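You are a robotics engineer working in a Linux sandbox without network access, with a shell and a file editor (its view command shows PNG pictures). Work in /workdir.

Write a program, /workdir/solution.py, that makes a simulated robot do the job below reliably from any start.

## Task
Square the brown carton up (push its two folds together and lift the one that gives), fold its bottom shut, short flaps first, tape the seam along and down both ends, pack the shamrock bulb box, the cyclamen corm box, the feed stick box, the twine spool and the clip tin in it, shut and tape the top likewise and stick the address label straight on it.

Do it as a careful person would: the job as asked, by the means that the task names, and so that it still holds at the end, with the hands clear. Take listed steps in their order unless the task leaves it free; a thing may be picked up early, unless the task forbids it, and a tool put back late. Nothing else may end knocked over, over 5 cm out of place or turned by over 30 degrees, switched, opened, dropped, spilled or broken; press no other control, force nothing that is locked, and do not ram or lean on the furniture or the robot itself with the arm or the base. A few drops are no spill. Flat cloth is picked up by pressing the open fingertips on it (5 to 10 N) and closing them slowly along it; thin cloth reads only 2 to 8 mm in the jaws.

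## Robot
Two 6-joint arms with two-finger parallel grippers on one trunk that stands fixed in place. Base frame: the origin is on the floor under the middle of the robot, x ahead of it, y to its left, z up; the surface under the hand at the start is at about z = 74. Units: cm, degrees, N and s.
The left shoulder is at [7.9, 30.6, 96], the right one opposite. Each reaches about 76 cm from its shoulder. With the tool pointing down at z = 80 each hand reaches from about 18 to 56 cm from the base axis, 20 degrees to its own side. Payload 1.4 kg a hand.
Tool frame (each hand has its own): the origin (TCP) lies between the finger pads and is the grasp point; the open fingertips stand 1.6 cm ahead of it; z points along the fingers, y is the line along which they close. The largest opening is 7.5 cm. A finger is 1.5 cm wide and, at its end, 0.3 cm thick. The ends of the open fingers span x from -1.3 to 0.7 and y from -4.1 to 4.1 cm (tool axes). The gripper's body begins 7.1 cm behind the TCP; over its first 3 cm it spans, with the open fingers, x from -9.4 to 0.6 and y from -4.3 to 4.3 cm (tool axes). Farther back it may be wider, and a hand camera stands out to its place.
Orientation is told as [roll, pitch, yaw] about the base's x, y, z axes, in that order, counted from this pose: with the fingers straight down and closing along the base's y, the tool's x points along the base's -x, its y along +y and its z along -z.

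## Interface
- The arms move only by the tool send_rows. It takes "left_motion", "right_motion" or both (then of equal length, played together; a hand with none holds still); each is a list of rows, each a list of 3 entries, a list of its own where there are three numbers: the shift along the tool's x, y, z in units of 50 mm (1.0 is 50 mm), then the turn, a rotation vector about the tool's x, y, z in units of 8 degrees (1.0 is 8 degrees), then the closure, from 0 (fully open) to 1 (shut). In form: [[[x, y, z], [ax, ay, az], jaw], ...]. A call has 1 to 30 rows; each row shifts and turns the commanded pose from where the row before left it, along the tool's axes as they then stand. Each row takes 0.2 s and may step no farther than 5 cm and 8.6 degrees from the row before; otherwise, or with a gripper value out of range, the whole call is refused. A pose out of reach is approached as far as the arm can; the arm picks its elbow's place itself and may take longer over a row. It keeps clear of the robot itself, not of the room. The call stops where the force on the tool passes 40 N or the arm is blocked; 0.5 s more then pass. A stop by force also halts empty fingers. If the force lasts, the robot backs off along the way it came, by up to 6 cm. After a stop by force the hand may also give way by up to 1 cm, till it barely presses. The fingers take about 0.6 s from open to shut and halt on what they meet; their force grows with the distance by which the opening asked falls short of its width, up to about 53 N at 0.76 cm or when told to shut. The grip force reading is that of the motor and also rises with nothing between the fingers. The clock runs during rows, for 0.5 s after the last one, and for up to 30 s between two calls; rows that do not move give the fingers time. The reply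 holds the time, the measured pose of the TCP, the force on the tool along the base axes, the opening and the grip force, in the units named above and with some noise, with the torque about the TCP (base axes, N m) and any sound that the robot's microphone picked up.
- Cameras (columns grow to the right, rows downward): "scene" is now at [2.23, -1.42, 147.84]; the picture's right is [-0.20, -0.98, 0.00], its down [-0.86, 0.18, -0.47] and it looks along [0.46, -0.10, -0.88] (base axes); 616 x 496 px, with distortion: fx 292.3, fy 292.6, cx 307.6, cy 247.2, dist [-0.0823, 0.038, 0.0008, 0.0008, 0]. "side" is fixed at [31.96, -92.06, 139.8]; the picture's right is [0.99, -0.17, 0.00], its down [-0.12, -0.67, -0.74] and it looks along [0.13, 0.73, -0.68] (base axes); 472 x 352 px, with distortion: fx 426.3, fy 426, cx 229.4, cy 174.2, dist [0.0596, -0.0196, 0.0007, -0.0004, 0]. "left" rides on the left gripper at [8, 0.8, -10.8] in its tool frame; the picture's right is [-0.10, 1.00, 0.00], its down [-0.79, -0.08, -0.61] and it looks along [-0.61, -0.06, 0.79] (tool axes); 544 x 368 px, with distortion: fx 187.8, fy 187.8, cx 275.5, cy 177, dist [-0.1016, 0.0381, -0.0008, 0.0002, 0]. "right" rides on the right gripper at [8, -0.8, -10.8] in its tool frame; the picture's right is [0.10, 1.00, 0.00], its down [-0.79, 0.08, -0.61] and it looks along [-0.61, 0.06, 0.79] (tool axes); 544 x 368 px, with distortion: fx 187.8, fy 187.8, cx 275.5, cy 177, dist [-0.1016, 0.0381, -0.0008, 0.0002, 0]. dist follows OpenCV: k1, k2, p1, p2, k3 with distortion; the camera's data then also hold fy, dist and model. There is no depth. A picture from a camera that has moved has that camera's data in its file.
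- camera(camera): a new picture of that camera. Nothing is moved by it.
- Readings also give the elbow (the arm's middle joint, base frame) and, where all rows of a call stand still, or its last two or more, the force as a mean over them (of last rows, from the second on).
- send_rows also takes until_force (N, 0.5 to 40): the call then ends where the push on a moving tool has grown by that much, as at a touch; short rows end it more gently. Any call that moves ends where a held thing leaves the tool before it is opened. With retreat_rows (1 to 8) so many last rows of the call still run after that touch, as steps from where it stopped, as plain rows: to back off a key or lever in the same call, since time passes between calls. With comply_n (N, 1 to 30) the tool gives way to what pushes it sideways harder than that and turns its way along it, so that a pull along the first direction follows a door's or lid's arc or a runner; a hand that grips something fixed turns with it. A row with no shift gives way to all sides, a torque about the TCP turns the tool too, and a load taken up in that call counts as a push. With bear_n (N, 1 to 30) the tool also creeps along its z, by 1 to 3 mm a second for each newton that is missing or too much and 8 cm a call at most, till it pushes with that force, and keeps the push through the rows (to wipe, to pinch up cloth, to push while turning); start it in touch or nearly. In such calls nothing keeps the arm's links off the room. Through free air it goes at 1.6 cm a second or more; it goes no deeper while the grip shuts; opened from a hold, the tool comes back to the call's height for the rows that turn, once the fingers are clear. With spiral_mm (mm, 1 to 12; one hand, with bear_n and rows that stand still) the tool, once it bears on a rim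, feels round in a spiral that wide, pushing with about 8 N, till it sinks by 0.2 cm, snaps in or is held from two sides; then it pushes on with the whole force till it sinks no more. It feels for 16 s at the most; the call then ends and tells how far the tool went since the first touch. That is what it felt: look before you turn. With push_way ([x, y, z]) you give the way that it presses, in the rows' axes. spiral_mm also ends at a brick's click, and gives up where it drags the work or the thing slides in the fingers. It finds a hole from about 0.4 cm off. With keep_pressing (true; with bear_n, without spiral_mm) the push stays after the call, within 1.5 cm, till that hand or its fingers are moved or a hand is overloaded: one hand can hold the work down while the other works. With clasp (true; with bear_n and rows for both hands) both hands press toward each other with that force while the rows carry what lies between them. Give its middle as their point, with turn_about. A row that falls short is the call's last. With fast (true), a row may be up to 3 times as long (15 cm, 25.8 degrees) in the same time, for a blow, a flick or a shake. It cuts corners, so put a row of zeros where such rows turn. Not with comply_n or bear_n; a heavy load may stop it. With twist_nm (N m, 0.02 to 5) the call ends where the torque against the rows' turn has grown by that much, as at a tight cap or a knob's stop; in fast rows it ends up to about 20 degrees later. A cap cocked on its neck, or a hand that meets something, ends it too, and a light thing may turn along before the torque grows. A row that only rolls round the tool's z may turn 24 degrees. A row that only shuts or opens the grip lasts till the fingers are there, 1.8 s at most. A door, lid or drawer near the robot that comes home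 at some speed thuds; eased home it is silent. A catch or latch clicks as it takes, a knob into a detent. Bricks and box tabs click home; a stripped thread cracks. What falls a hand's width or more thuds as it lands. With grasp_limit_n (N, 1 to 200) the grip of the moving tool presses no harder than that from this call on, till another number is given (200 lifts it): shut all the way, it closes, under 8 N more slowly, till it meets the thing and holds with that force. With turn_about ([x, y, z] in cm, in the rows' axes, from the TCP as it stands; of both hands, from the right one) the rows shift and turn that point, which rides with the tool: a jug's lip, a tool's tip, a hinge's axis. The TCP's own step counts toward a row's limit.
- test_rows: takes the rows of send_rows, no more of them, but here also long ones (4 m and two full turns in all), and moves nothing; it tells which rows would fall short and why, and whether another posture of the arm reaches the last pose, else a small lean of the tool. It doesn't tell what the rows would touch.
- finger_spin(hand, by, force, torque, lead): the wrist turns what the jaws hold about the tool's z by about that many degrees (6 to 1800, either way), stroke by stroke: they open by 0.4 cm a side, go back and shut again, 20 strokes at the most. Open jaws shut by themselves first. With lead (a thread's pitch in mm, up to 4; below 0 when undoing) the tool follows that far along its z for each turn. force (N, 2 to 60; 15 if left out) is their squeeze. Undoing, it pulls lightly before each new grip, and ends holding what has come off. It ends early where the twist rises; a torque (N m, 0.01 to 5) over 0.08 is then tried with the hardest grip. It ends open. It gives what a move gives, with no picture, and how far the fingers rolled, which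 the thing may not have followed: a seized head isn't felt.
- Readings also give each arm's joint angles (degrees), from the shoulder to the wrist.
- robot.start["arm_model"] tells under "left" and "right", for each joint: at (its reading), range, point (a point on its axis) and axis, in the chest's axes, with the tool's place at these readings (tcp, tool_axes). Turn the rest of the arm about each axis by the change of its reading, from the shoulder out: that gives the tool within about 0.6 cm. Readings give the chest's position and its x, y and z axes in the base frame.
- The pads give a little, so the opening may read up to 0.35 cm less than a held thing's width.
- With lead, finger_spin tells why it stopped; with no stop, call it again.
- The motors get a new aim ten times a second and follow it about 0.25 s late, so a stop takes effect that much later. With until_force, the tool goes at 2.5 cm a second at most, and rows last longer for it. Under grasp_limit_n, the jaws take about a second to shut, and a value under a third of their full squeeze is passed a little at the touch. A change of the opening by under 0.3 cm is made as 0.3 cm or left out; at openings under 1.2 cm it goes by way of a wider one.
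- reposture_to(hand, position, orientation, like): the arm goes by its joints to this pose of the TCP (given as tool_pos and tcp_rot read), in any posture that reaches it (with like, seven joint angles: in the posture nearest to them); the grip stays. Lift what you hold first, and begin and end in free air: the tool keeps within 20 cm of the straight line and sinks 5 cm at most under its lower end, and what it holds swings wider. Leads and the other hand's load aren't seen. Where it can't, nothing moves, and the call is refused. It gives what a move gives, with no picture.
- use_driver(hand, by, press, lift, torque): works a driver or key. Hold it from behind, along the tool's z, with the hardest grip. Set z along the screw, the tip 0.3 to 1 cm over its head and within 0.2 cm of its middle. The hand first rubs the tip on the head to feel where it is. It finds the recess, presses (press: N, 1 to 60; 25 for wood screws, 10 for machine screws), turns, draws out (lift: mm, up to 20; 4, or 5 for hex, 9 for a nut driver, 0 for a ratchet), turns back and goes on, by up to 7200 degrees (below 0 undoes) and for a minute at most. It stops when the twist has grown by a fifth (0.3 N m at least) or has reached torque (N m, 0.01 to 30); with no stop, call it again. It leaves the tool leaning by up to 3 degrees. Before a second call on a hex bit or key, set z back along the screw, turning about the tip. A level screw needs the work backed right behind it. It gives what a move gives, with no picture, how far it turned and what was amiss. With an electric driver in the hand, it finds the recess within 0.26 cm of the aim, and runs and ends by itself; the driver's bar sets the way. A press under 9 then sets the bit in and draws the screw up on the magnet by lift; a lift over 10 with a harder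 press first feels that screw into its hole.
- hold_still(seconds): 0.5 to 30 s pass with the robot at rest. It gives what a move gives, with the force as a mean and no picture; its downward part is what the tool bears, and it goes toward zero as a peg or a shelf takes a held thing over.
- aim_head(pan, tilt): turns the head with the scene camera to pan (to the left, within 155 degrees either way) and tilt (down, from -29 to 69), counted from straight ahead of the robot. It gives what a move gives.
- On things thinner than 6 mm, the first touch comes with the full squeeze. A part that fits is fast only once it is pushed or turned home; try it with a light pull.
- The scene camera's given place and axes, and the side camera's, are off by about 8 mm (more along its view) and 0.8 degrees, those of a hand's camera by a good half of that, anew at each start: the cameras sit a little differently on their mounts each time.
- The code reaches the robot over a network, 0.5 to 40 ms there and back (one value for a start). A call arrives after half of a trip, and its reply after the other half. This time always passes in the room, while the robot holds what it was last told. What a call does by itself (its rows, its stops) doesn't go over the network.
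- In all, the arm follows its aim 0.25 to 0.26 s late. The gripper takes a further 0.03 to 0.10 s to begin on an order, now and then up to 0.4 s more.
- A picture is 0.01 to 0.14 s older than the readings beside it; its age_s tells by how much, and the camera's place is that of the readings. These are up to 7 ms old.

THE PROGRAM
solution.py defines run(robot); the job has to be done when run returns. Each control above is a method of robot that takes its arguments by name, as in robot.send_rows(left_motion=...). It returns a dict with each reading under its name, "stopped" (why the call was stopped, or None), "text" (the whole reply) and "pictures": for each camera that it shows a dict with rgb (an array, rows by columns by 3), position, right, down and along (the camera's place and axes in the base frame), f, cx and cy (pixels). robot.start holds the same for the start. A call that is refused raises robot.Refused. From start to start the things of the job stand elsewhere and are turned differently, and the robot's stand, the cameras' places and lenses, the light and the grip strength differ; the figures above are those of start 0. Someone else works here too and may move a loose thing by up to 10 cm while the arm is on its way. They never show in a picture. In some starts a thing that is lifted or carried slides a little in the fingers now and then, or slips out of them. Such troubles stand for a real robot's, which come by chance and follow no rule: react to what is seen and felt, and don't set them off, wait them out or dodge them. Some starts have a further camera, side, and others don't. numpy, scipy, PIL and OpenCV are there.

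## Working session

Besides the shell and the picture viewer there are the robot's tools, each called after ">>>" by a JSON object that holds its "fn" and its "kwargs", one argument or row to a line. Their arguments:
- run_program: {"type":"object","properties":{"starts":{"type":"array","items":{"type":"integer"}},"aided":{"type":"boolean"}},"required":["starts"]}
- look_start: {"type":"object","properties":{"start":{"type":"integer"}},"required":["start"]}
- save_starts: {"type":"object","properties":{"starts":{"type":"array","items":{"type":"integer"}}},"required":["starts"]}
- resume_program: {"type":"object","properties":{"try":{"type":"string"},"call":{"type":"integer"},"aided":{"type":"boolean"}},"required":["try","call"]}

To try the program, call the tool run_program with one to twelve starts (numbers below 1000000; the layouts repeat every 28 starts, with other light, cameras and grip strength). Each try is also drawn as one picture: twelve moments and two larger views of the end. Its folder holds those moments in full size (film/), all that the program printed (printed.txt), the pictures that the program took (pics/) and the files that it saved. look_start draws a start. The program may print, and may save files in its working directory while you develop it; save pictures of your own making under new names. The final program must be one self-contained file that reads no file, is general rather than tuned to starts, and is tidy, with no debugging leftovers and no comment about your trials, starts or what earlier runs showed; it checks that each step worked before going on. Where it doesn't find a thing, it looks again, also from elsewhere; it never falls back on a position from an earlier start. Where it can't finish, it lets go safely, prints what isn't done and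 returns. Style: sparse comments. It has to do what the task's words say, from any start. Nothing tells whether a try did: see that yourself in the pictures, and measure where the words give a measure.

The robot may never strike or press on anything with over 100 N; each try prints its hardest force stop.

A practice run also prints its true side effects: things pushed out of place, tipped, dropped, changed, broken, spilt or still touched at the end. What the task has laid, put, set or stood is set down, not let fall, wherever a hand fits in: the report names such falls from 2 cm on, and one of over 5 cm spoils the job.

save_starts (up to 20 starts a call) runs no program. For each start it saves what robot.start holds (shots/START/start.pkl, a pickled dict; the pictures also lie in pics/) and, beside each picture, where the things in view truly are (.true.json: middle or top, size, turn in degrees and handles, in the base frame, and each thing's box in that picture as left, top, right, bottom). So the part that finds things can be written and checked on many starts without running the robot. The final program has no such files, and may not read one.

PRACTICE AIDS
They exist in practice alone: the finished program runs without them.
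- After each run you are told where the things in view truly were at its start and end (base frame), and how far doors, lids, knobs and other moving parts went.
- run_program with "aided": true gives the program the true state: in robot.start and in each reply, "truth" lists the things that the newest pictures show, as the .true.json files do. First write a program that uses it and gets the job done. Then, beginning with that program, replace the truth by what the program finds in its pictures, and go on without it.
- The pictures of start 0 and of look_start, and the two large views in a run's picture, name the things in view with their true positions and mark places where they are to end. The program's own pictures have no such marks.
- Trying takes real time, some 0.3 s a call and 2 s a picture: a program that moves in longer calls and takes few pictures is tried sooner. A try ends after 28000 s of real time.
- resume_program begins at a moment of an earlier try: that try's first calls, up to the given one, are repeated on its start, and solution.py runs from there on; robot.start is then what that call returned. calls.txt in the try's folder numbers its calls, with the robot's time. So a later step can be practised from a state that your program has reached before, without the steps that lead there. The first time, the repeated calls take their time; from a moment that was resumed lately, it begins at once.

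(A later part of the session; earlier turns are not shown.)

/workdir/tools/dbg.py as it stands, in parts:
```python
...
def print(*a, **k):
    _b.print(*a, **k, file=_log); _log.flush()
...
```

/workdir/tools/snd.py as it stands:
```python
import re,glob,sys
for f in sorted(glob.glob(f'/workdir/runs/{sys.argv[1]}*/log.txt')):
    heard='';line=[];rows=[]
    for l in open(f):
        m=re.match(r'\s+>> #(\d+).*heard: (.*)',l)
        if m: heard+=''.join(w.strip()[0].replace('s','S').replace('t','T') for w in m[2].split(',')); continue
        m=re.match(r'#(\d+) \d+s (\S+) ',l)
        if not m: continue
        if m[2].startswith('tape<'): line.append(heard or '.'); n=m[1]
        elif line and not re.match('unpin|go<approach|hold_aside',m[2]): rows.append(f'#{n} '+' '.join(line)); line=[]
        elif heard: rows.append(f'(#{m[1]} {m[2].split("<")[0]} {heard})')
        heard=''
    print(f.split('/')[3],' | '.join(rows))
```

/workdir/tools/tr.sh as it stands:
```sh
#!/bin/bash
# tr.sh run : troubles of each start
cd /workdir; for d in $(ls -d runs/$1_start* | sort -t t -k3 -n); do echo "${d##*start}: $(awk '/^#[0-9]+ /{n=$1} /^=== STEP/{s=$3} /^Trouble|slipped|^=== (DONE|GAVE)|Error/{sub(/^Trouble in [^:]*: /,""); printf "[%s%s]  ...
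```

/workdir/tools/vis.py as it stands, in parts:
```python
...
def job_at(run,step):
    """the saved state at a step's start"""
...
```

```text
truly, at the start (base frame, cm): brown carton middle [40.5, -20.9, 74.2], turned -92.0 degrees; shamrock bulb box middle [26.9, 2.4, 76.0], turned 89.0 degrees; brown carton inside top [36.0, -20.8, 82.8], turned -92.0 degrees; cyclamen corm box middle [40.1, 0.9, 76.0], turned -140.0 degrees; feed stick box middle [40.1, 26.4, 75.2], turned -155.0 degrees; twine spool middle [37.2, 11.4, 75.9], turned -105.0 degrees; clip tin middle [25.1, 18.6, 75.5], turned 91.0 degrees; address label middle [52.7, 3.1, 81.5], turned -112.0 degrees; brown carton left bottom flap middle [31.6, -17.1, 74.9], turned to 0.0 degrees (shut 90.0, open 0.0); brown carton left wall middle [40.6, -17.4, 74.9], turned to 2.0 degrees (shut 90.0, open 0.0); brown carton front bottom flap middle [31.1, -20.6, 74.2], turned to 0.0 degrees (shut 90.0, open 0.0); brown carton left top flap middle [49.6, -17.7, 74.9], turned to 0.0 degrees (shut 90.0, open 0.0); brown carton front top flap middle [49.9, -21.2, 74.2], turned to 0.0 degrees (shut 90.0, open 0.0); brown carton back bottom flap middle [30.6, -37.6, 75.2], turned to 0.0 degrees (shut 90.0, open 0.0); spider plantlet middle [39.9, 63.3, 79.8], turned 90.0 degrees; brown carton back wall middle [40.0, -37.9, 75.2], turned to 178.0 degrees (shut 90.0, open 0.0)
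truly, at the end (base frame, cm): shamrock bulb box middle [47.4, -25.2, 76.7], turned -50.0 degrees; brown carton inside top [41.7, -21.6, 74.8], turned -54.0 degrees; cyclamen corm box middle [41.8, -29.0, 77.1], turned -47.0 degrees; feed stick box middle [40.0, -14.8, 75.9], turned 121.0 degrees; twine spool middle [34.6, -18.7, 76.6], turned 23.0 degrees; clip tin middle [38.1, -23.5, 77.2], turned 131.0 degrees; address label middle [37.7, -22.6, 84.5], turned -142.0 degrees; spider plantlet middle [39.9, 63.3, 79.8], turned 90.0 degrees; spider plantlet middle [46.9, 63.3, 79.8], turned 90.0 degrees; brown carton back wall middle [34.7, -26.7, 79.2], turned to 89.9 degrees (shut 90.0, open 0.0); brown carton back top flap middle [38.2, -24.2, 84.3], turned to 90.2 degrees (shut 90.0, open 0.0); red tape gun middle [43.6, -64.2, 76.9], turned 20.0 degrees; brown carton right top flap middle [46.4, -27.9, 83.9], turned to 90.0 degrees (shut 90.0, open 0.0); blue vial middle [41.5, 74.0, 78.1], turned 90.0 degrees; cuttings block middle [50.5, 63.5, 76.1], turned -90.0 degrees; purple cutting middle [54.0, 63.8, 79.8], turned 90.0 degrees
truly, parts that move: brown carton left bottom flap turns from 90 (shut) to 0 (open) degrees: 0 at the start, 0 to 127.8 on the way, 89.7 at the end; brown carton left wall turns from 90 (shut) to 0 (open) degrees: 2 at the start, 2 to 109.8 on the way, 90.1 at the end; brown carton front bottom flap turns from 90 (shut) to 0 (open) degrees: 0 at the start, -0.3 to 90.3 on the way, 90 at the end; brown carton left top flap turns from 90 (shut) to 0 (open) degrees: 0 at the start, -1.4 to 127.9 on the way, 90 at the end; brown carton front top flap turns from 90 (shut) to 0 (open) degrees: 0 at the start, -1.5 to 90.3 on the way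, 90.2 at the end; brown carton back bottom flap turns from 90 (shut) to 0 (open) degrees: 0 at the start, 0 to 90.3 on the way, 90 at the end; brown carton back wall turns from 90 (shut) to 0 (open) degrees: 178 at the start, 45 to 178 on the way, 89.9 at the end; brown carton right bottom flap turns from 90 (shut) to 0 (open) degrees: -0 at the start, -0 to 127 on the way, 89.7 at the end

start 25: the program ran to its end; ended at 1421 s after 549 calls; force stops 0; side effects: none; picture: runs/111_start25/film.png
truly, at the start (base frame, cm): brown carton middle [49.6, -24.2, 74.2], turned -70.0 degrees; shamrock bulb box middle [45.1, 9.9, 76.0], turned 62.0 degrees; brown carton inside top [45.4, -25.8, 82.8], turned -70.0 degrees; cyclamen corm box middle [72.7, 14.5, 76.0], turned 65.0 degrees; feed stick box middle [39.6, 26.8, 75.2], turned 88.0 degrees; twine spool middle [59.6, 18.9, 75.9], turned 159.0 degrees; clip tin middle [39.7, -5.6, 75.5], turned 16.0 degrees; address label middle [55.4, 5.4, 81.5], turned -101.0 degrees; brown carton left bottom flap middle [40.0, -24.0, 74.9], turned to 0.0 degrees (shut 90.0, open 0.0); brown carton front bottom flap middle [40.8, -27.5, 74.2], turned to 0.0 degrees (shut 90.0, open 0.0); brown carton left wall middle [48.4, -20.9, 74.9], turned to 2.0 degrees (shut 90.0, open 0.0); spider plantlet middle [49.9, 63.3, 79.8], turned 90.0 degrees; brown carton left top flap middle [56.8, -17.8, 74.9], turned to 0.0 degrees (shut 90.0, open 0.0); brown carton back bottom flap middle [46.7, -43.4, 75.2], turned to 0.0 degrees (shut 90.0, open 0.0); brown carton front top flap middle [58.4, -21.0, 74.2], turned to 0.0 degrees (shut 90.0, open 0.0); brown carton back wall middle [55.5, -40.1, 75.2],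 turned to 178.0 degrees (shut 90.0, open 0.0)
truly, at the end (base frame, cm): brown carton middle [49.1, -13.4, 79.2], turned -51.0 degrees; shamrock bulb box middle [42.9, -26.9, 77.1], turned -34.0 degrees; brown carton inside top [42.3, -18.9, 74.8], turned -51.0 degrees; cyclamen corm box middle [40.0, -13.3, 76.7], turned 126.0 degrees; feed stick box middle [47.9, -22.1, 75.9], turned -47.0 degrees; twine spool middle [39.8, -20.5, 76.2], turned -152.0 degrees; clip tin middle [34.6, -16.1, 77.3], turned -58.0 degrees; address label middle [38.6, -20.6, 84.5], turned -140.0 degrees; spider plantlet middle [49.9, 63.3, 79.8], turned 90.0 degrees; brown carton back wall middle [35.6, -24.4, 79.2], turned to 90.2 degrees (shut 90.0, open 0.0); brown carton back top flap middle [39.0, -21.7, 84.3], turned to 90.2 degrees (shut 90.0, open 0.0); brown carton right top flap middle [47.3, -25.0, 83.9], turned to 90.0 degrees (shut 90.0, open 0.0); brown carton right wall middle [50.0, -28.4, 79.2], turned to 89.8 degrees (shut 90.0, open 0.0); spider plantlet middle [56.9, 63.3, 79.8], turned 90.0 degrees; red tape gun middle [53.8, -63.9, 76.9], turned 1.0 degrees; brown carton back bottom flap middle [39.0, -21.7, 74.2], turned to 90.0 degrees (shut 90.0, open 0.0)
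truly, parts that move: brown carton left bottom flap turns from 90 (shut) to 0 (open) degrees: 0 at the start, 0 to 129.6 on the way, 89.7 at the end; brown carton front bottom flap turns from 90 (shut) to 0 (open) degrees: 0 at the start, 0 to 90.3 on the way, 90 at the end; brown carton left wall turns from 90 (shut) to 0 (open) degrees: 2 at the start, 2 to 135 on the way, 89.8 at the end; brown carton left top flap turns from 90 (shut) to 0 (open) degrees: 0 at the start, 0 to 120.1 on the way, 90 at the end; brown carton back bottom flap turns from 90 (shut) to 0 (open) degrees: 0 at the start, 0 to 90.3 on the way, 90 at the end; brown carton front top flap turns from 90 (shut) to 0 (open) degrees: 0 at the start, 0 to 90.3 on the way, 90.2 at the end; brown carton back wall turns from 90 (shut) to 0 (open) degrees: 178 at the start, 45 to 178 on the way, 90.2 at the end; brown carton back top flap turns from 90 (shut) to 0 (open) degrees: 0 at the start, -1.9 to 90.3 on the way, 90.2 at the end

start 26: the program ran to its end; ended at 1300 s after 514 calls; force stops 0; side effects: none; picture: runs/111_start26/film.png
truly, at the start (base frame, cm): shamrock bulb box middle [29.8, 9.8, 76.0], turned 135.0 degrees; brown carton inside top [40.0, -11.5, 82.8], turned -90.0 degrees; cyclamen corm box middle [53.1, 26.8, 76.0], turned -66.0 degrees; feed stick box middle [42.3, 6.1, 75.2], turned 45.0 degrees; twine spool middle [41.9, 28.6, 75.9], turned 108.0 degrees; clip tin middle [64.7, 22.4, 75.5], turned -34.0 degrees; address label middle [54.0, 9.0, 81.5], turned -90.0 degrees; spider plantlet middle [44.9, 68.3, 79.8], turned 90.0 degrees; brown carton left bottom flap middle [35.5, -8.0, 74.9], turned to 0.0 degrees (shut 90.0, open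 0.0); brown carton front bottom flap middle [35.1, -11.5, 74.2], turned to 0.0 degrees (shut 90.0, open 0.0); spider plantlet middle [51.9, 68.3, 79.8], turned 90.0 degrees; brown carton left wall middle [44.5, -8.0, 74.9], turned to 2.0 degrees (shut 90.0, open 0.0); brown carton back bottom flap middle [35.1, -28.5, 75.2], turned to 0.0 degrees (shut 90.0, open 0.0); blue vial middle [46.5, 79.0, 78.1], turned 90.0 degrees; cuttings block middle [55.5, 68.5, 76.1], turned -90.0 degrees; purple cutting middle [59.0, 68.8, 79.8], turned 90.0 degrees
truly, at the end (base frame, cm): brown carton middle [50.1, -12.3, 79.2], turned -49.0 degrees; shamrock bulb box middle [44.6, -25.4, 76.7], turned 142.0 degrees; brown carton inside top [43.6, -17.9, 74.8], turned -49.0 degrees; cyclamen corm box middle [41.8, -10.7, 76.7], turned -54.0 degrees; feed stick box middle [49.6, -20.7, 75.9], turned 136.0 degrees; twine spool middle [41.1, -19.6, 76.2], turned -145.0 degrees; clip tin middle [36.9, -15.5, 76.2], turned -19.0 degrees; address label middle [39.6, -19.5, 84.5], turned -137.0 degrees; red tape gun middle [44.9, -54.6, 76.9], turned 9.0 degrees; spider plantlet middle [44.9, 68.3, 79.8], turned 90.0 degrees; brown carton back wall middle [37.0, -23.7, 79.2], turned to 90.2 degrees (shut 90.0, open 0.0); brown carton back top flap middle [40.3, -20.8, 84.3], turned to 90.1 degrees (shut 90.0, open 0.0); spider plantlet middle [51.9, 68.3, 79.8], turned 90.0 degrees; brown carton right top flap middle [48.7, -23.9, 83.9], turned to 89.8 degrees (shut 90.0, open 0.0); brown carton right wall middle [51.5, -27.2, 79.2], turned to 89.8 degrees (shut 90.0, open 0.0); brown carton back bottom flap middle [40.3, -20.8, 74.2], turned to 90.0 degrees (shut 90.0, open 0.0)
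truly, parts that move: brown carton left bottom flap turns from 90 (shut) to 0 (open) degrees: 0 at the start, 0 to 128.3 on the way, 89.7 at the end; brown carton front bottom flap turns from 90 (shut) to 0 (open) degrees: 0 at the start, -0.5 to 90.3 on the way, 90 at the end; brown carton left wall turns from 90 (shut) to 0 (open) degrees: 2 at the start, 2 to 111.3 on the way, 89.8 at the end; brown carton back bottom flap turns from 90 (shut) to 0 (open) degrees: 0 at the start, 0 to 90.3 on the way, 90 at the end; brown carton right bottom flap turns from 90 (shut) to 0 (open) degrees: -0 at the start, -0 to 128.3 on the way, 89.7 at the end; brown carton left top flap turns from 90 (shut) to 0 (open) degrees: 0 at the start, 0 to 125.4 on the way, 89.8 at the end; brown carton back wall turns from 90 (shut) to 0 (open) degrees: 178 at the start, 45 to 178 on the way, 90.2 at the end; brown carton front top flap turns from 90 (shut) to 0 (open) degrees: 0 at the start, 0 to 90.3 on the way, 89.9 at the end

start 27: the program ran to its end; ended at 1765 s after 734 calls; force stops 0; side effects: none; picture: runs/111_start27/film.png
truly, at the start (base frame, cm): shamrock bulb box middle [48.0, 11.1, 76.0], turned 163.0 degrees; brown carton inside top [45.1, -14.2, 82.8], turned -89.0 degrees; cyclamen corm box middle [64.0, 28.0, 76.0], turned -97.0 degrees; feed stick box middle [47.8, 24.0, 75.2], turned -131.0 degrees; twine spool middle [61.0, 16.8, 75.9], turned 116.0 degrees; clip tin middle [69.3, 18.8, 75.5], turned -114.0 degrees; address label middle [59.9, 4.5, 81.5], turned -92.0 degrees; brown carton left bottom flap middle [40.5, -10.8, 74.9], turned to 0.0 degrees (shut 90.0, open 0.0); brown carton front bottom flap middle [40.2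, -14.3, 74.2], turned to 0.0 degrees (shut 90.0, open 0.0); brown carton left wall middle [49.5, -10.6, 74.9], turned to 2.0 degrees (shut 90.0, open 0.0); brown carton back bottom flap middle [40.6, -31.3, 75.2], turned to 0.0 degrees (shut 90.0, open 0.0); brown carton right bottom flap middle [41.1, -34.8, 74.5], turned to -0.0 degrees (shut 90.0, open 0.0); brown carton left top flap middle [58.5, -10.3, 74.9], turned to 0.0 degrees (shut 90.0, open 0.0); brown carton back wall middle [50.0, -31.1, 75.2], turned to 178.0 degrees (shut 90.0, open 0.0); brown carton front top flap middle [59.0, -13.8, 74.2], turned to 0.0 degrees (shut 90.0, open 0.0); brown carton right wall middle [50.1, -34.6, 74.5], turned to 2.0 degrees (shut 90.0, open 0.0)
truly, at the end (base frame, cm): shamrock bulb box middle [44.9, -25.4, 76.7], turned 134.0 degrees; brown carton inside top [43.7, -18.1, 74.8], turned -44.0 degrees; cyclamen corm box middle [41.2, -12.0, 76.7], turned -49.0 degrees; feed stick box middle [49.7, -19.9, 75.9], turned 139.0 degrees; twine spool middle [36.4, -16.3, 76.6], turned -172.0 degrees; clip tin middle [41.2, -19.8, 77.1], turned -94.0 degrees; address label middle [40.4, -20.4, 84.5], turned -133.0 degrees; brown carton back wall middle [37.6, -24.4, 79.2], turned to 90.1 degrees (shut 90.0, open 0.0); brown carton back top flap middle [40.6, -21.3, 84.3], turned to 90.2 degrees (shut 90.0, open 0.0); spider plantlet middle [54.9, 63.3, 79.8], turned 90.0 degrees; red tape gun middle [54.4, -54.5, 76.9], turned 0.0 degrees; brown carton right top flap middle [49.3, -23.6, 83.9], turned to 90.0 degrees (shut 90.0, open 0.0); brown carton right wall middle [52.4, -26.7, 79.2], turned to 89.9 degrees (shut 90.0, open 0.0)
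truly, parts that move: brown carton left bottom flap turns from 90 (shut) to 0 (open) degrees: 0 at the start, 0 to 133.9 on the way, 89.7 at the end; brown carton front bottom flap turns from 90 (shut) to 0 (open) degrees: 0 at the start, -0.6 to 90.3 on the way, 90 at the end; brown carton left wall turns from 90 (shut) to 0 (open) degrees: 2 at the start, 2 to 110 on the way, 89.9 at the end; brown carton back bottom flap turns from 90 (shut) to 0 (open) degrees: 0 at the start, 0 to 90.3 on the way, 90 at the end; brown carton right bottom flap turns from 90 (shut) to 0 (open) degrees: -0 at the start, -0 to 129.1 on the way, 89.7 at the end; brown carton left top flap turns from 90 (shut) to 0 (open) degrees: 0 at the start, 0 to 125.6 on the way, 90 at the end; brown carton back wall turns from 90 (shut) to 0 (open) degrees: 178 at the start, 45 to 178 on the way, 90.1 at the end; brown carton front top flap turns from 90 (shut) to 0 (open) degrees: 0 at the start, -0.8 to 90.3 on the way, 90.2 at the end

start 2: the program ran to its end; ended at 1391 s after 538 calls; force stops 0; side effects: clip tin was let fall 3 cm into its place; picture: runs/111_start2/film.png
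truly, at the start (base frame, cm): shamrock bulb box middle [59.7, 20.5, 76.0], turned 99.0 degrees; brown carton inside top [47.6, -21.7, 82.8], turned -97.0 degrees; cyclamen corm box middle [48.9, 2.1, 76.0], turned -167.0 degrees; feed stick box middle [55.7, 10.1, 75.2], turned -175.0 degrees; twine spool middle [55.4, -5.6, 75.9], turned -93.0 degrees; clip tin middle [71.7, 20.4, 75.5], turned -76.0 degrees; address label middle [67.8, -2.4, 81.5], turned -113.0 degrees; brown carton left bottom flap middle [43.5, -17.7, 74.9], turned to 0.0 degrees (shut 90.0, open 0.0); brown carton front bottom flap middle [42.7, -21.2, 74.2], turned to 0.0 degrees (shut 90.0, open 0.0); brown carton left wall middle [52.5, -18.8, 74.9], turned to 2.0 degrees (shut 90.0, open 0.0); brown carton back bottom flap middle [40.8, -38.0, 75.2], turned to 0.0 degrees (shut 90.0, open 0.0); brown carton right bottom flap middle [40.8, -41.6, 74.5], turned to -0.0 degrees (shut 90.0, open 0.0); brown carton left top flap middle [61.4, -19.8, 74.9], turned to 0.0 degrees (shut 90.0, open 0.0); brown carton back wall middle [50.1, -39.1, 75.2], turned to 178.0 degrees (shut 90.0, open 0.0); brown carton front top flap middle [61.4, -23.3, 74.2], turned to 0.0 degrees (shut 90.0, open 0.0); spider plantlet middle [54.9, 58.3, 79.8], turned 90.0 degrees
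truly, at the end (base frame, cm): brown carton middle [51.0, -14.6, 79.3], turned -81.0 degrees; shamrock bulb box middle [44.1, -8.4, 78.5], turned 56.0 degrees; brown carton inside top [42.4, -15.9, 74.8], turned -81.0 degrees; cyclamen corm box middle [39.6, -22.7, 76.7], turned 99.0 degrees; feed stick box middle [47.7, -18.8, 76.0], turned 103.0 degrees; twine spool middle [37.8, -10.0, 76.6], turned -59.0 degrees; clip tin middle [40.0, -15.8, 75.8], turned 124.0 degrees; address label middle [67.8, -2.4, 81.5], turned -113.0 degrees; red tape gun middle [43.8, -67.6, 76.9], turned -104.0 degrees; brown carton right top flap middle [43.7, -23.6, 85.0], turned to 75.5 degrees (shut 90.0, open 0.0); brown carton back top flap middle [33.7, -16.9, 88.6], turned to 0.1 degrees (shut 90.0, open 0.0); brown carton right wall middle [44.2, -27.8, 79.3], turned to 91.2 degrees (shut 90.0, open 0.0); spider plantlet middle [54.9, 58.3, 79.8], turned 90.0 degrees; brown carton back wall middle [33.8, -16.9, 79.2], turned to 88.8 degrees (shut 90.0, open 0.0); brown carton right bottom flap middle [43.7, -23.5, 74.6], turned to 89.7 degrees (shut 90.0, open 0.0); spider plantlet middle [61.9, 58.3, 79.8], turned 90.0 degrees
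truly, parts that move: brown carton left bottom flap turns from 90 (shut) to 0 (open) degrees: 0 at the start, 0 to 130.5 on the way, 89.7 at the end; brown carton front bottom flap turns from 90 (shut) to 0 (open) degrees: 0 at the start, -0.7 to 90.3 on the way, 89.7 at the end; brown carton left wall turns from 90 (shut) to 0 (open) degrees: 2 at the start, 2 to 113.7 on the way, 91.2 at the end; brown carton back bottom flap turns from 90 (shut) to 0 (open) degrees: 0 at the start, 0 to 90.3 on the way, 89.7 at the end; brown carton right bottom flap turns from 90 (shut) to 0 (open) degrees: -0 at the start, -0 to 129.2 on the way, 89.7 at the end; brown carton left top flap turns from 90 (shut) to 0 (open) degrees: 0 at the start, -2.9 to 102.2 on the way, 68.8 at the end; brown carton back wall turns from 90 (shut) to 0 (open) degrees: 178 at the start, 45 to 178 on the way, 88.8 at the end; brown carton front top flap turns from 90 (shut) to 0 (open) degrees: 0 at the start, -2.9 to 1.2 on the way, -1.2 at the end

start 7: the program ran to its end; ended at 1483 s after 586 calls; force stops 0; side effects: none; picture: runs/111_start7/film.png
truly, at the start (base frame, cm): shamrock bulb box middle [40.9, 22.1, 76.0], turned 21.0 degrees; brown carton inside top [50.0, -16.5, 82.8], turned -90.0 degrees; cyclamen corm box middle [51.5, 3.5, 76.0], turned -94.0 degrees; feed stick box middle [41.7, 5.8, 75.2], turned -128.0 degrees; twine spool middle [51.0, 23.6, 75.9], turned 97.0 degrees; clip tin middle [63.5, 24.3, 75.5], turned 62.0 degrees; address label middle [64.0, 4.0, 81.5], turned -90.0 degrees; brown carton left bottom flap middle [45.5, -13.0, 74.9], turned to 0.0 degrees (shut 90.0, open 0.0); brown carton front bottom flap middle [45.1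, -16.5, 74.2], turned to 0.0 degrees (shut 90.0, open 0.0); brown carton left wall middle [54.5, -13.0, 74.9], turned to 2.0 degrees (shut 90.0, open 0.0); spider plantlet middle [54.8, 63.3, 79.8], turned 90.0 degrees; brown carton back bottom flap middle [45.1, -33.5, 75.2], turned to 0.0 degrees (shut 90.0, open 0.0); brown carton right bottom flap middle [45.5, -37.0, 74.5], turned to -0.0 degrees (shut 90.0, open 0.0); spider plantlet middle [61.8, 63.3, 79.8], turned 90.0 degrees
truly, at the end (base frame, cm): shamrock bulb box middle [45.4, -26.0, 76.7], turned -46.0 degrees; brown carton inside top [44.0, -18.4, 74.8], turned -44.0 degrees; cyclamen corm box middle [41.8, -11.0, 76.7], turned 133.0 degrees; feed stick box middle [50.0, -20.2, 75.9], turned -40.0 degrees; twine spool middle [40.4, -18.5, 77.0], turned 180.0 degrees; clip tin middle [36.9, -14.9, 76.2], turned 137.0 degrees; address label middle [40.7, -20.7, 84.5], turned -132.0 degrees; brown carton back wall middle [37.9, -24.7, 79.2], turned to 90.1 degrees (shut 90.0, open 0.0); brown carton back top flap middle [40.9, -21.6, 84.3], turned to 90.2 degrees (shut 90.0, open 0.0); spider plantlet middle [54.8, 63.3, 79.8], turned 90.0 degrees; brown carton right top flap middle [49.6, -23.9, 83.9], turned to 90.0 degrees (shut 90.0, open 0.0); red tape gun middle [55.7, -59.5, 76.9], turned 9.0 degrees
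truly, parts that move: brown carton left bottom flap turns from 90 (shut) to 0 (open) degrees: 0 at the start, 0 to 132.8 on the way, 89.7 at the end; brown carton front bottom flap turns from 90 (shut) to 0 (open) degrees: 0 at the start, -0.7 to 90.3 on the way, 90 at the end; brown carton left wall turns from 90 (shut) to 0 (open) degrees: 2 at the start, 2 to 135 on the way, 89.9 at the end; brown carton back bottom flap turns from 90 (shut) to 0 (open) degrees: 0 at the start, 0 to 90.3 on the way, 90 at the end; brown carton right bottom flap turns from 90 (shut) to 0 (open) degrees: -0 at the start, -0 to 129.4 on the way, 89.7 at the end; brown carton back wall turns from 90 (shut) to 0 (open) degrees: 178 at the start, 45 to 178 on the way, 90.1 at the end; brown carton back top flap turns from 90 (shut) to 0 (open) degrees: 0 at the start, -1 to 90.3 on the way, 90.2 at the end; brown carton left top flap turns from 90 (shut) to 0 (open) degrees: 0 at the start, 0 to 126.2 on the way, 90 at the end

start 8: the program ran to its end; ended at 1370 s after 534 calls; force stops 0; side effects: none; picture: runs/111_start8/film.png
truly, at the start (base frame, cm): brown carton middle [48.2, -15.7, 74.2], turned -67.0 degrees; shamrock bulb box middle [43.4, 31.4, 76.0], turned -11.0 degrees; brown carton inside top [44.1, -17.4, 82.8], turned -67.0 degrees; cyclamen corm box middle [36.6, 17.3, 76.0], turned 165.0 degrees; feed stick box middle [36.3, 4.7, 75.2], turned 81.0 degrees; twine spool middle [50.9, 8.7, 75.9], turned 70.0 degrees; clip tin middle [54.4, 25.6, 75.5], turned -22.0 degrees; address label middle [60.2, 8.6, 81.5], turned -95.0 degrees; brown carton left bottom flap middle [38.6, -15.9, 74.9], turned to 0.0 degrees (shut 90.0, open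 0.0); brown carton front bottom flap middle [39.6, -19.3, 74.2], turned to 0.0 degrees (shut 90.0, open 0.0); brown carton left wall middle [46.8, -12.4, 74.9], turned to 2.0 degrees (shut 90.0, open 0.0); brown carton back bottom flap middle [46.2, -35.0, 75.2], turned to 0.0 degrees (shut 90.0, open 0.0); spider plantlet middle [49.8, 68.3, 79.8], turned 90.0 degrees; brown carton left top flap middle [55.1, -8.9, 74.9], turned to 0.0 degrees (shut 90.0, open 0.0); brown carton front top flap middle [56.8, -12.0, 74.2], turned to 0.0 degrees (shut 90.0, open 0.0); brown carton right bottom flap middle [47.9, -38.1, 74.5], turned to -0.0 degrees (shut 90.0, open 0.0)
truly, at the end (base frame, cm): brown carton middle [48.7, -14.0, 79.3], turned -49.0 degrees; shamrock bulb box middle [43.0, -29.0, 76.7], turned -61.0 degrees; brown carton inside top [42.1, -19.6, 74.8], turned -49.0 degrees; cyclamen corm box middle [40.3, -13.3, 76.8], turned -52.0 degrees; feed stick box middle [47.8, -22.7, 76.0], turned 134.0 degrees; twine spool middle [35.1, -17.9, 76.6], turned -179.0 degrees; clip tin middle [41.1, -22.6, 76.1], turned 49.0 degrees; address label middle [38.5, -21.5, 84.5], turned -139.0 degrees; brown carton back wall middle [35.5, -25.3, 79.2], turned to 90.0 degrees (shut 90.0, open 0.0); brown carton back top flap middle [38.7, -22.5, 84.3], turned to 90.1 degrees (shut 90.0, open 0.0); brown carton right top flap middle [47.2, -25.6, 84.0], turned to 89.8 degrees (shut 90.0, open 0.0); red tape gun middle [52.1, -51.7, 76.9], turned -11.0 degrees; spider plantlet middle [49.8, 68.3, 79.8], turned 90.0 degrees; brown carton right wall middle [50.0, -28.9, 79.3], turned to 90.0 degrees (shut 90.0, open 0.0); brown carton back bottom flap middle [38.8, -22.5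, 74.2], turned to 89.6 degrees (shut 90.0, open 0.0); brown carton left top flap middle [36.9, -13.7, 84.0], turned to 89.8 degrees (shut 90.0, open 0.0)
truly, parts that move: brown carton left bottom flap turns from 90 (shut) to 0 (open) degrees: 0 at the start, 0 to 132.5 on the way, 89.7 at the end; brown carton front bottom flap turns from 90 (shut) to 0 (open) degrees: 0 at the start, -0.4 to 90.3 on the way, 89.6 at the end; brown carton left wall turns from 90 (shut) to 0 (open) degrees: 2 at the start, 2 to 135 on the way, 90 at the end; brown carton back bottom flap turns from 90 (shut) to 0 (open) degrees: 0 at the start, 0 to 90.3 on the way, 89.6 at the end; brown carton left top flap turns from 90 (shut) to 0 (open) degrees: 0 at the start, 0 to 126.2 on the way, 89.8 at the end; brown carton front top flap turns from 90 (shut) to 0 (open) degrees: 0 at the start, -1.2 to 90.3 on the way, 89.2 at the end; brown carton right bottom flap turns from 90 (shut) to 0 (open) degrees: -0 at the start, -0 to 127.6 on the way, 89.7 at the end; brown carton back wall turns from 90 (shut) to 0 (open) degrees: 178 at the start, 45 to 178 on the way, 90 at the end

start 13: the program ran to its end; ended at 1387 s after 539 calls; force stops 0; side effects: none; picture: runs/111_start13/film.png
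truly, at the start (base frame, cm): shamrock bulb box middle [43.9, -8.2, 76.0], turned -149.0 degrees; brown carton inside top [50.2, -27.6, 82.8], turned -100.0 degrees; cyclamen corm box middle [67.8, 10.3, 76.0], turned -106.0 degrees; feed stick box middle [56.5, 16.1, 75.2], turned -157.0 degrees; twine spool middle [38.8, 0.6, 75.9], turned 63.0 degrees; clip tin middle [47.2, 6.9, 75.5], turned 53.0 degrees; address label middle [59.0, -6.0, 81.5], turned -90.0 degrees; spider plantlet middle [49.9, 53.3, 79.8], turned 90.0 degrees; brown carton left bottom flap middle [46.4, -23.4, 74.9], turned to 0.0 degrees (shut 90.0, open 0.0); brown carton front bottom flap middle [45.4, -26.8, 74.2], turned to 0.0 degrees (shut 90.0, open 0.0); spider plantlet middle [56.9, 53.3, 79.8], turned 90.0 degrees; blue vial middle [51.5, 64.0, 78.1], turned 90.0 degrees; brown carton left wall middle [55.2, -24.9, 74.9], turned to 2.0 degrees (shut 90.0, open 0.0); brown carton back bottom flap middle [42.4, -43.5, 75.2], turned to 0.0 degrees (shut 90.0, open 0.0); cuttings block middle [60.5, 53.5, 76.1], turned -90.0 degrees; purple cutting middle [64.0, 53.8, 79.8], turned 90.0 degrees
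truly, at the end (base frame, cm): shamrock bulb box middle [41.4, -25.7, 76.7], turned 138.0 degrees; brown carton inside top [40.7, -18.3, 74.8], turned -53.0 degrees; cyclamen corm box middle [38.7, -12.0, 76.7], turned -58.0 degrees; feed stick box middle [46.7, -21.6, 75.9], turned 134.0 degrees; twine spool middle [33.5, -15.6, 76.6], turned -72.0 degrees; clip tin middle [37.7, -19.7, 75.8], turned 140.0 degrees; address label middle [36.6, -20.2, 84.5], turned -143.0 degrees; spider plantlet middle [49.9, 53.3, 79.8], turned 90.0 degrees; brown carton back wall middle [33.7, -23.6, 79.2], turned to 90.2 degrees (shut 90.0, open 0.0); brown carton back top flap middle [37.2, -21.0, 84.3], turned to 90.2 degrees (shut 90.0, open 0.0); brown carton right top flap middle [45.4, -24.7, 83.9], turned to 90.0 degrees (shut 90.0, open 0.0); spider plantlet middle [56.9, 53.3, 79.8], turned 90.0 degrees; blue vial middle [51.5, 64.0, 78.1], turned 90.0 degrees; brown carton right wall middle [48.0, -28.1, 79.2], turned to 89.8 degrees (shut 90.0, open 0.0); red tape gun middle [51.6, -69.4, 76.9], turned 9.0 degrees; blue vial middle [57.5, 64.0, 78.1], turned 90.0 degrees
truly, parts that move: brown carton left bottom flap turns from 90 (shut) to 0 (open) degrees: 0 at the start, 0 to 128.7 on the way, 89.7 at the end; brown carton front bottom flap turns from 90 (shut) to 0 (open) degrees: 0 at the start, -0.4 to 90.3 on the way, 90 at the end; brown carton left wall turns from 90 (shut) to 0 (open) degrees: 2 at the start, 2 to 114.4 on the way, 89.8 at the end; brown carton back bottom flap turns from 90 (shut) to 0 (open) degrees: 0 at the start, 0 to 90.3 on the way, 90 at the end; brown carton right bottom flap turns from 90 (shut) to 0 (open) degrees: -0 at the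 start, -0 to 128.4 on the way, 89.7 at the end; brown carton back wall turns from 90 (shut) to 0 (open) degrees: 178 at the start, 45 to 178 on the way, 90.2 at the end; brown carton right wall turns from 90 (shut) to 0 (open) degrees: 2 at the start, 2 to 135 on the way, 89.8 at the end; brown carton back top flap turns from 90 (shut) to 0 (open) degrees: 0 at the start, -1.6 to 90.3 on the way, 90.2 at the end

start 20: the program ran to its end; ended at 788 s after 345 calls; force stops 0; side effects: none; picture: runs/111_start20/film.png
truly, at the start (base frame, cm): brown carton middle [43.8, -32.2, 74.2], turned -67.0 degrees; shamrock bulb box middle [29.1, -13.1, 76.0], turned 96.0 degrees; brown carton inside top [39.7, -33.9, 82.8], turned -67.0 degrees; cyclamen corm box middle [38.2, -8.5, 76.0], turned 27.0 degrees; feed stick box middle [48.0, 12.9, 75.2], turned 5.0 degrees; twine spool middle [40.4, 5.5, 75.9], turned -137.0 degrees; clip tin middle [69.2, 1.3, 75.5], turned 109.0 degrees; address label middle [54.7, -6.9, 81.5], turned -94.0 degrees; brown carton left bottom flap middle [34.1, -32.5, 74.9], turned to 0.0 degrees (shut 90.0, open 0.0); brown carton left wall middle [42.4, -29.0, 74.9], turned to 2.0 degrees (shut 90.0, open 0.0); brown carton front bottom flap middle [35.1, -35.9, 74.2], turned to 0.0 degrees (shut 90.0, open 0.0); spider plantlet middle [44.9, 53.3, 79.8], turned 90.0 degrees; brown carton left top flap middle [50.7, -25.5, 74.9], turned to 0.0 degrees (shut 90.0, open 0.0); brown carton front top flap middle [52.4, -28.5, 74.2], turned to 0.0 degrees (shut 90.0, open 0.0); spider plantlet middle [51.9, 53.3, 79.8], turned 90.0 degrees; brown carton back bottom flap middle [41.8, -51.5, 75.2], turned to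 0.0 degrees (shut 90.0, open 0.0)
truly, at the end (base frame, cm): brown carton middle [44.6, -27.9, 74.2], turned -102.0 degrees; shamrock bulb box middle [30.1, -0.8, 76.0], turned 60.0 degrees; brown carton inside top [40.3, -27.0, 82.8], turned -102.0 degrees; cyclamen corm box middle [30.0, 12.2, 76.0], turned -99.0 degrees; feed stick box middle [48.0, 12.9, 75.2], turned 5.0 degrees; twine spool middle [40.4, 5.5, 75.9], turned -137.0 degrees; clip tin middle [69.2, 1.3, 75.5], turned 109.0 degrees; address label middle [54.7, -6.9, 81.5], turned -94.0 degrees; brown carton right wall middle [42.2, -39.8, 82.9], turned to 90.3 degrees (shut 90.0, open 0.0); brown carton right bottom flap middle [38.5, -34.6, 82.8], turned to 89.9 degrees (shut 90.0, open 0.0); spider plantlet middle [44.9, 53.3, 79.8], turned 90.0 degrees; brown carton back bottom flap middle [39.7, -26.8, 87.2], turned to 90.2 degrees (shut 90.0, open 0.0); brown carton back wall middle [44.7, -27.8, 91.5], turned to 89.7 degrees (shut 90.0, open 0.0); brown carton right top flap middle [51.0, -41.6, 82.9], turned to -0.0 degrees (shut 90.0, open 0.0); spider plantlet middle [51.9, 53.3, 79.8], turned 90.0 degrees; blue vial middle [46.5, 64.0, 78.1], turned 90.0 degrees
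truly, parts that move: brown carton left bottom flap turns from 90 (shut) to 0 (open) degrees: 0 at the start, 0 to 130.3 on the way, 89.9 at the end; brown carton left wall turns from 90 (shut) to 0 (open) degrees: 2 at the start, 2 to 134.1 on the way, 90.3 at the end; brown carton front bottom flap turns from 90 (shut) to 0 (open) degrees: 0 at the start, -0.7 to 90.3 on the way, 90.2 at the end; brown carton left top flap turns from 90 (shut) to 0 (open) degrees: 0 at the start, 0 to 0 on the way, 0 at the end; brown carton front top flap turns from 90 (shut) to 0 (open) degrees: 0 at the start, 0 to 1.1 on the way, 1 at the end; brown carton back bottom flap turns from 90 (shut) to 0 (open) degrees: 0 at the start, -0.9 to 90.3 on the way, 90.2 at the end; brown carton back wall turns from 90 (shut) to 0 (open) degrees: 178 at the start, 45.9 to 178 on the way, 89.7 at the end; brown carton back top flap turns from 90 (shut) to 0 (open) degrees: 0 at the start, -1.1 to 1 on the way, 0.7 at the end
```

```bash
cd /workdir; tools/tr.sh 111; python3 tools/snd.py 111
```

```text
2: [1#78] the feed stick box has slipped from the left hand. [7#426] a flap does not give. [7#441] a flap does not give. [7#456] a flap does not give. [7#471] a flap does not give. [7#486] a flap does not give. [7#501] a flap does not give. [7#516] a flap does not give. [7#531] a flap does not give. [7#538] === GAVE UP folding the top flaps 
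5: [4#199] a move was cut short: out of reach. [4#239] a move was cut short: out of reach. [4#268] a move was cut short: out of reach. [6#411] the feed stick box has slipped from the left hand. [9#630] the tape gun has slipped from the right hand. [10#679] === DONE at call 679 clock 1718 
7: [8#468] the carton slid away under the far flap. [10#586] === DONE at call 586 clock 1483 
8: [10#534] === DONE at call 534 clock 1370 
13: [10#539] === DONE at call 539 clock 1386 
19: [10#518] === DONE at call 518 clock 1305 
20: [5#282] min() iterable argument is empty. [5#293] min() iterable argument is empty. [5#301] min() iterable argument is empty. [5#309] min() iterable argument is empty. [5#317] min() iterable argument is empty. [5#325] min() iterable argument is empty. [5#333] min() iterable argument is empty. [5#341] min() iterable argument is empty. [5#345] === GAVE UP turning the carton over 
23: [10#524] === DONE at call 524 clock 1325 
24: [10#505] === DONE at call 505 clock 1256 
25: [10#549] === DONE at call 549 clock 1421 
26: [10#514] === DONE at call 514 clock 1299 
27: [1#185] the carton does not open. [6#459] the feed stick box has slipped from the left hand. [8#616] the carton slid away under the far flap. [10#734] === DONE at call 734 clock 1765 
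111_start13 (#224 tape_up rr) | (#227 tape_along rrr) | (#233 tape_along rrrrrr) | (#236 tape_down rr) | (#237 tape_down S) | (#474 tape_up rSrr) | (#477 tape_along rrrr) | (#483 tape_along rrrrrr) | (#486 tape_down rrSr) | (#487 tape_down S)
111_start19 (#208 tape_up rr) | (#209 tape_up r) | (#211 tape_along rrr) | (#217 tape_along rrrrrr) | (#220 tape_down rr) | (#221 tape_down S) | (#454 tape_up rSr) | (#455 tape_up r) | (#457 tape_along rrr) | (#463 tape_along rrrrrr) | (#466 tape_down rrSr) | (#467 tape_down S)
111_start2 (#240 tape_up r) | (#241 tape_up r) | (#242 tape_up r) | (#243 tape_along rrr) | (#246 hold_aside r) | (#249 tape_along rrrrrr) | (#252 tape_down r) | (#253 tape_down S)
111_start20 (#235 tape_up rr) | (#238 tape_along rrr) | (#244 tape_along rrrrrr) | (#247 tape_down rr) | (#248 tape_down S)
111_start23 (#221 tape_up rr) | (#222 tape_up r) | (#224 tape_along rrr) | (#230 tape_along rrrrrr) | (#233 tape_down rr) | (#234 tape_down S) | (#461 tape_up rSrr) | (#464 tape_along rrr) | (#470 tape_along rrrrrr) | (#473 tape_down rrSr) | (#474 tape_down S)
111_start24 (#198 tape_up rr) | (#201 tape_along rrr) | (#207 tape_along rrrrrr) | (#210 tape_down rr) | (#211 tape_down S) | (#441 tape_up rSrr) | (#444 tape_along rrr) | (#450 tape_along rrrrrr) | (#453 tape_down rrSr) | (#454 tape_down S)
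111_start25 (#244 tape_up rr) | (#246 tape_up r) | (#247 tape_along rrr) | (#253 tape_along rrrrrr) | (#256 tape_down rr) | (#257 tape_down S) | (#486 tape_up rSr) | (#487 tape_up r) | (#489 tape_along rrrr) | (#495 tape_along rrrrrr) | (#498 tape_down rrSr) | (#499 tape_down S)
111_start26 (#196 tape_up rr) | (#199 tape_along rrr) | (#205 tape_along rrrrrr) | (#207 tape_down r) | (#208 tape_down r) | (#209 tape_down S) | (#450 tape_up rSrr) | (#452 tape_up r) | (#453 tape_along rrr) | (#459 tape_along rrrrrr) | (#462 tape_down rrSr) | (#463 tape_down S)
111_start27 (#350 tape_up rr) | (#351 tape_up r) | (#353 tape_along rrr) | (#359 tape_along rrrrrr) | (#362 tape_down rr) | (#363 tape_down S) | (#670 tape_up rSrr) | (#673 tape_along rrr) | (#679 tape_along rrrrrr) | (#682 tape_down rrSr) | (#683 tape_down S)
111_start5 (#318 tape_up rr) | (#319 tape_up r) | (#321 tape_along rrr) | (#327 tape_along rrrrrr) | (#330 tape_down rr) | (#331 tape_down S) | (#600 tape_up rSrr) | (#602 tape_up r) | (#603 tape_along rrr) | (#609 tape_along rrrrrr) | (#612 tape_down rrSr) | (#613 tape_down S)
111_start7 (#222 tape_up rr) | (#225 tape_along rrr) | (#231 tape_along rrrrrr) | (#234 tape_down rr) | (#235 tape_down S) | (#521 tape_up rSr) | (#522 tape_up r) | (#524 tape_along rrr) | (#530 tape_along rrrrrr) | (#533 tape_down rrSr) | (#534 tape_down S)
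111_start8 (#218 tape_up rr) | (#219 tape_up r) | (#221 tape_along rrr) | (#227 tape_along rrrrrr) | (#230 tape_down rr) | (#231 tape_down S) | (#470 tape_up rSrr) | (#472 tape_up r) | (#473 tape_along rrr) | (#479 tape_along rrrrrr) | (#482 tape_down rrSr) | (#483 tape_down S)
```

```bash
cd /workdir; cat src/k_pack.py; python3 - <<'E'
exec(open('/workdir/tools/vis.py').read())
J,rs=job_at('111_start20',5); print(J.roll_spot,J.spot,J.pack_spot,J.feeder,J.table)
J,rs=job_at('104_start20',3); print(J.roll_spot,J.spot,J.pack_spot,J.feeder,J.table)
E
```

```text
# Along the seam, across it, the end toward which the fingers lean, and their leans: three for boxes, two for round things.
SLOTS = [(6.5, -3.3, 1, (31, 35, 27)), (6.4, 2.3, 1, (31, 35, 27)), (-6.4, 2.3, -1, (31, 35, 27)), (-6.4, -3.4, -1, (34, 37)), (-0.7, -3.4, -1, (0, 5))]
LEANS = (0, 15, 30, 40, 50)


def slots_for(item, free):
    return [slot for slot in (SLOTS[3:] if item.name in ROUND else SLOTS[:3]) if slot in free]


class Packer(Taper):
    def fit(self, hand, item):
        """A function that tells how well the hand fits at the item: positive where it reaches and is clear."""
        arm = self.rig.arms[hand]
        gaps = self.room.checker(hand, min(7.5, item.size[1] + 2.2), ("table", "item " + item.name), self.carton.panels(), ())
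        overhead = self.room.boxes["feeder label"].distance(item.rim()).min()

        def merit(yaw, lean, bank=0.0):
            p, R = item.grip(yaw, lean, bank)
            spare = min(arm.reach(p + Z * up, R) for up in (0, 5)) - 8
            return spare if spare < 0 else min(spare / 5, 2.5, gaps(arm.joints(p, R))[1].min() - 0.4, 3 * overhead - 1)
        return merit

    def pick(self, hand, item, yaw, lean, bank=0.0):
        """Gives False where the item has gone elsewhere or stays behind."""
        rig, room, name = self.rig, self.room, item.name
        p, R = item.grip(yaw, lean, bank)
        skew = 0 if item.round else abs(wrap(yaw - item.yaw, 180))
        jaw = jaw_for(item.size[1] + 2.2 + skew / 10)
        self.go(hand, p + Z * 7, R, jaw, 2)
        self.look_again(hand, name, partial(self.see_item, name), item.middle)
        seen = self.items[name]
        turned = 0 if item.round else wrap(seen.yaw - item.yaw, 180)
        p, R = seen.grip(yaw + turned, lean, bank)
        if np.linalg.norm(rig.goal[hand][0] - p - Z * 7) > 2 or abs(turned) > 12:
            return False
        self.must({hand: [(p + Z * 4.5, R), (p,)]}, step=1.2)
        self.must({hand: [(p, R, 1)]}, grasp_limit_n=SOFT_GRIP)
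        if not -0.8 < rig.opening(hand) - item.size[1] < 0.9 + skew / 12 + abs(bank) / 15:
            self.must({hand: [(p, R, jaw), (p + Z * 7,)]}, step=2)
            self.tumbled.add(name)
            return False
        room.forget("item " + name)
        self.take_up(hand, name, (seen.box().corners() - p) @ R, partial(self.set_down, hand, seen, p, R))
        self.must({hand: [(p + Z * 5,)]}, step=1.5)
        return True

    def release(self, hand, item):
        self.unload(hand)
        self.note(item)
        self.must({hand: [(None, None, jaw_for(self.rig.opening(hand) + 1.2))]})

    def set_down(self, hand, item, p, R):
        self.go(hand, p + Z * 5, R, wanted=2)
        self.must({hand: [(p - Z * 0.3,), ()]}, step=0.8)
        self.release(hand, item)
        self.must({hand: [(p + Z * 7,)]}, step=2)

    def best_packing(self, item, slots):
        """Merit, slot, and the right hand's yaw and lean at the item."""
        merit = self.fit("right", item)
        options = [(merit(yaw, lean) - 0.3 * rank, slot, yaw, lean) for slot in slots for rank, lean in enumerate(slot[3]) for yaw in item.yaws()]
        return max(options, key=lambda option: option[0])

    def stow(self, item, slot, lean):
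        """Lowers the held item along the carton's middle, then shifts it to its place."""
        rig, carton = self.rig, self.carton
        ex, ey, _ = carton.frame()
        placed = item.at(carton.middle + ex * slot[0] + ey * slot[1], bearing(ex * slot[2]), TABLE + 2 * CARD)
        p, R = placed.grip(placed.yaw, lean)
        foot = R.T @ (placed.middle - p - Z * placed.size[2] / 2)
        p, R, _ = self.room.ease("right", p + R @ foot, R, foot, item.size[1] + 1, (2, 4, 6), wanted=1.0, skip=("table", "item"), extra=carton.panels(), other=())
        middle = p - ey * ((p - carton.middle) @ ey) * 0.8
        middle += ex * (np.clip((p - carton.middle) @ ex, -5, 5) - (p - carton.middle) @ ex)
        tips = [middle + Z * up for up in (21.5, 17, 12, 7)]
        poses = self.room.stroke("right", tips, [R], [carton.panels()] * 4, point=np.zeros(3), opening=item.size[1], wanted=1.5, other=())
        self.go("right", *poses[0], wanted=2)
        poses.append((p + Z * 4.5, R))
        if rig.follow({"right": poses[1:]}, step=1.5):
            rig.follow({"right": [(p - Z * 0.3,), ()]}, step=0.7)
        height = rig.pose("right")[0][2]
        if height < p[2] + 4.3 and not self.slipped("right"):
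            self.packed[item.name] = slot
            self.release("right", placed)
        self.must({"right": [pose for pose in poses[:0:-1] if pose[0][2] > height] + poses[:1]}, step=2)
        if item.name not in self.packed:
            raise Failed(f"the {item.name} did not go in")

    def best_take(self, item, hands=HANDS, leans=LEANS):
        """Merit, hand, yaw, lean and bank."""
        best = (-np.inf,)
        twists = [(0, 0)] if item.round else list(product((0, 10, -10, 20, -20), (0, 12, -12)))
        for hand in hands:
            merit = self.fit(hand, item)
            for lean, (skew, bank), yaw in product(leans, twists, item.yaws()):
                loss = abs(skew) / 16 + abs(bank) / 12 + lean / 100 + 0.3 * (hand == "right")
                if 2.5 - loss > best[0]:
                    best = max(best, (merit(yaw + skew, lean, bank) - loss, hand, yaw + skew, lean, bank))
        return best

    def neighbours(self, item):
        return [box for key, box in self.room.boxes.items() if key not in ("table", "item " + item.name)] + self.carton.panels()

    def free_place(self, item, take, zones, slots, space):
        """Outside the zones and, if it can be, where the right hand packs the item from."""
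        _, hand, _, lean, bank = take
        others = self.neighbours(item)

        def gap(points):
            return min([box.distance(points).min() + 2.1 - space for box in others] + [zone.distance(points).min() for zone in zones])

        spots = [vec(x, y, TABLE + 2) for x in np.arange(self.table[0] + 3, 70, space + 0.4) for y in np.arange(self.table[1] - 3, -18, -space - 0.4)]
        best = (-np.inf, None)
        for spot in sorted((s for s in spots if gap(s) > 4.2), key=lambda s: np.linalg.norm(s - shoulder("right"))):
            far = np.linalg.norm(spot - shoulder("right")) / 25
            if best[0] > 2.4 - far:
                break
            for there in (item.at(spot, to) for to in range(-180, 180, 20)):
                clear = gap(there.rim())
                if clear > 2.1 and self.room.boxes["table"].distance(there.rim() * (1, 1, 0) + Z * (TABLE - 4)).max() < -0.3:
                    merit = min(self.fit(hand, there)(there.yaw, lean, bank), 1.5, clear / 2.5)
                    if merit > -0.3 and merit + 1 - far > best[0]:
                        merit += np.clip(self.best_packing(there, slots[:1])[0], 0, 1) - far
                        best = max(best, (merit, there), key=lambda option: option[0])
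        return best[1]

    def relay(self, item, zones, slots):
        takes = sorted((self.best_take(item, [hand], [lean]) for hand in HANDS for lean in LEANS), reverse=True)
        for space, take in product((2.1, 1), [take for take in takes if take[0] >= min(takes[0][0], 0.2)]):
            there = self.free_place(item, take, zones, slots, space)
            if there:
                break
        else:
            raise Failed(f"no place was found to set the {item.name}")
        _, hand, yaw, lean, bank = take
        self.rest(HANDS[hand == "left"])
        if self.pick(hand, item, yaw, lean, bank):
            self.set_down(hand, there, *there.grip(there.yaw, lean, bank))
        self.rest("right")

    def drag(self, item):
        """Shifts an item that cannot be gripped to a better place, with a fingertip behind it or on it. Gives False if there is no way."""
        others = self.neighbours(item)
        now = np.array([box.distance(item.rim()).min() for box in others])
        for far, way in product((5, 8, 12, 16), map(heading, sorted(range(-180, 180, 20), key=lambda a: -abs(a)))):
            ends = item, item.at(item.middle + way * far, item.yaw)
            swept = np.vstack([item.rim() + way * s for s in np.arange(1, far + 0.5)])
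            if self.room.boxes["table"].distance(swept * (1, 1, 0) + Z * (TABLE - 4)).max() > -1.5:
                continue
            if any(box.distance(swept).min() < min(gap, 1.5) for box, gap in zip(others, now)) or self.best_take(ends[1])[0] < 1:
                continue
            back, half = ((item.middle - item.rim()) @ way).max() + 1.3, item.size[2] / 2
            styles = ((Z * half - way, (15, 30), 8, 1), (Z * (1.2 - half) - way * back, (20, 35, 55), 90, 0))
            for (offset, leans, play, press), hand in product(styles, HANDS):
                out = heading(bearing(item.middle - shoulder(hand)))
                choices = [R for lean in leans for R in spun(out * sin(lean) - Z * cos(lean), -Z, (0, 90, -90))]
                start, end = self.room.stroke(hand, [at.middle + offset for at in ends], choices, [self.carton.panels() + [at.box()] for at in ends],
                                              stiff=(0.6, 0.6, 0.3), wanted=1.5, play=play, skip=("item " + item.name,), other=())
                if self.room.cost < 3:
                    self.rest(HANDS[hand == "left"])
                    self.go(hand, start[0] + Z * 5, start[1], 1, 1.5)
                    down, pull = (-Z * 5 * press, TIP), ((way * 2 - Z * 5) * press, TIP)
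                    self.must({hand: [start, (*start, 1, down), (*start, 1, pull), end, (*end, 1, NO_PUSH), (end[0] + Z * 5,)]}, step=0.7)
                    self.note(ends[1])
                    self.tumbled.add(item.name)
                    self.rest(hand)
                    self.seek(item.name, partial(self.see_item, item.name), ends[1].middle, far + 3)
                    return True
        return False

    def shift_one(self, names, zones, free):
        """Moves the easiest of these items; where none can be had, one that lies next to them."""
        takes = sorted(((min(self.best_take(self.items[name])[0], 1) - self.items[name].middle[0] / 500, name) for name in names), reverse=True)
        merit, name = takes[0]
        if merit < 0.2:
            if any(self.drag(self.items[name]) for _, name in takes):
                return
            beside = [i for i in self.items.values() if i.name not in self.packed and np.linalg.norm(i.middle - self.items[name].middle) < 16]
            zones = zones + [Box(self.items[name].middle, np.eye(3), (16, 16, 16))]
            name = max(beside, key=lambda i: self.best_take(i)[0]).name
        item = self.items[name]
        self.relay(item, zones, slots_for(item, free))

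    def in_the_way(self, zones, margin):
        return [name for name, item in self.items.items() if name not in self.packed and any(z.distance(item.rim()).min() < margin for z in zones)]

    def clear(self, zones, margin=1.7):
        """Gives True if anything had to be moved."""
        for count in range(12):
            blocking = self.in_the_way(zones, margin)
            if not blocking:
                return count > 0
            self.shift_one(blocking, zones, SLOTS)
        raise Failed("the work place could not be cleared")

    def pack(self):
        for _ in range(24):
            free = [slot for slot in SLOTS if slot not in self.packed.values()]
            waiting = [name for name in ITEMS if name not in self.packed]
            if not waiting:
                self.room.forget("item")
                return
            options = [(self.best_packing(item, slots_for(item, free)), item) for item in map(self.items.get, waiting)]
            (merit, slot, yaw, lean), item = max(options, key=lambda option: option[0][0])
            if merit < 0.3:
                self.shift_one(waiting, [], free)
                continue
            self.rest("left")
            if self.pick("right", item, yaw, lean):
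                self.stow(item, slot, lean)
                self.see_carton()
        raise Failed("not packed: " + ", ".join(waiting))
[ 44. -28.] [ 41. -28.] [ 41. -37.] [54.05 -6.86 -4.77] [23.89 25.13]Traceback (most recent call last):
  File "<stdin>", line 3, in <module>
  File "<string>", line 101, in job_at
IndexError: list index out of range
```

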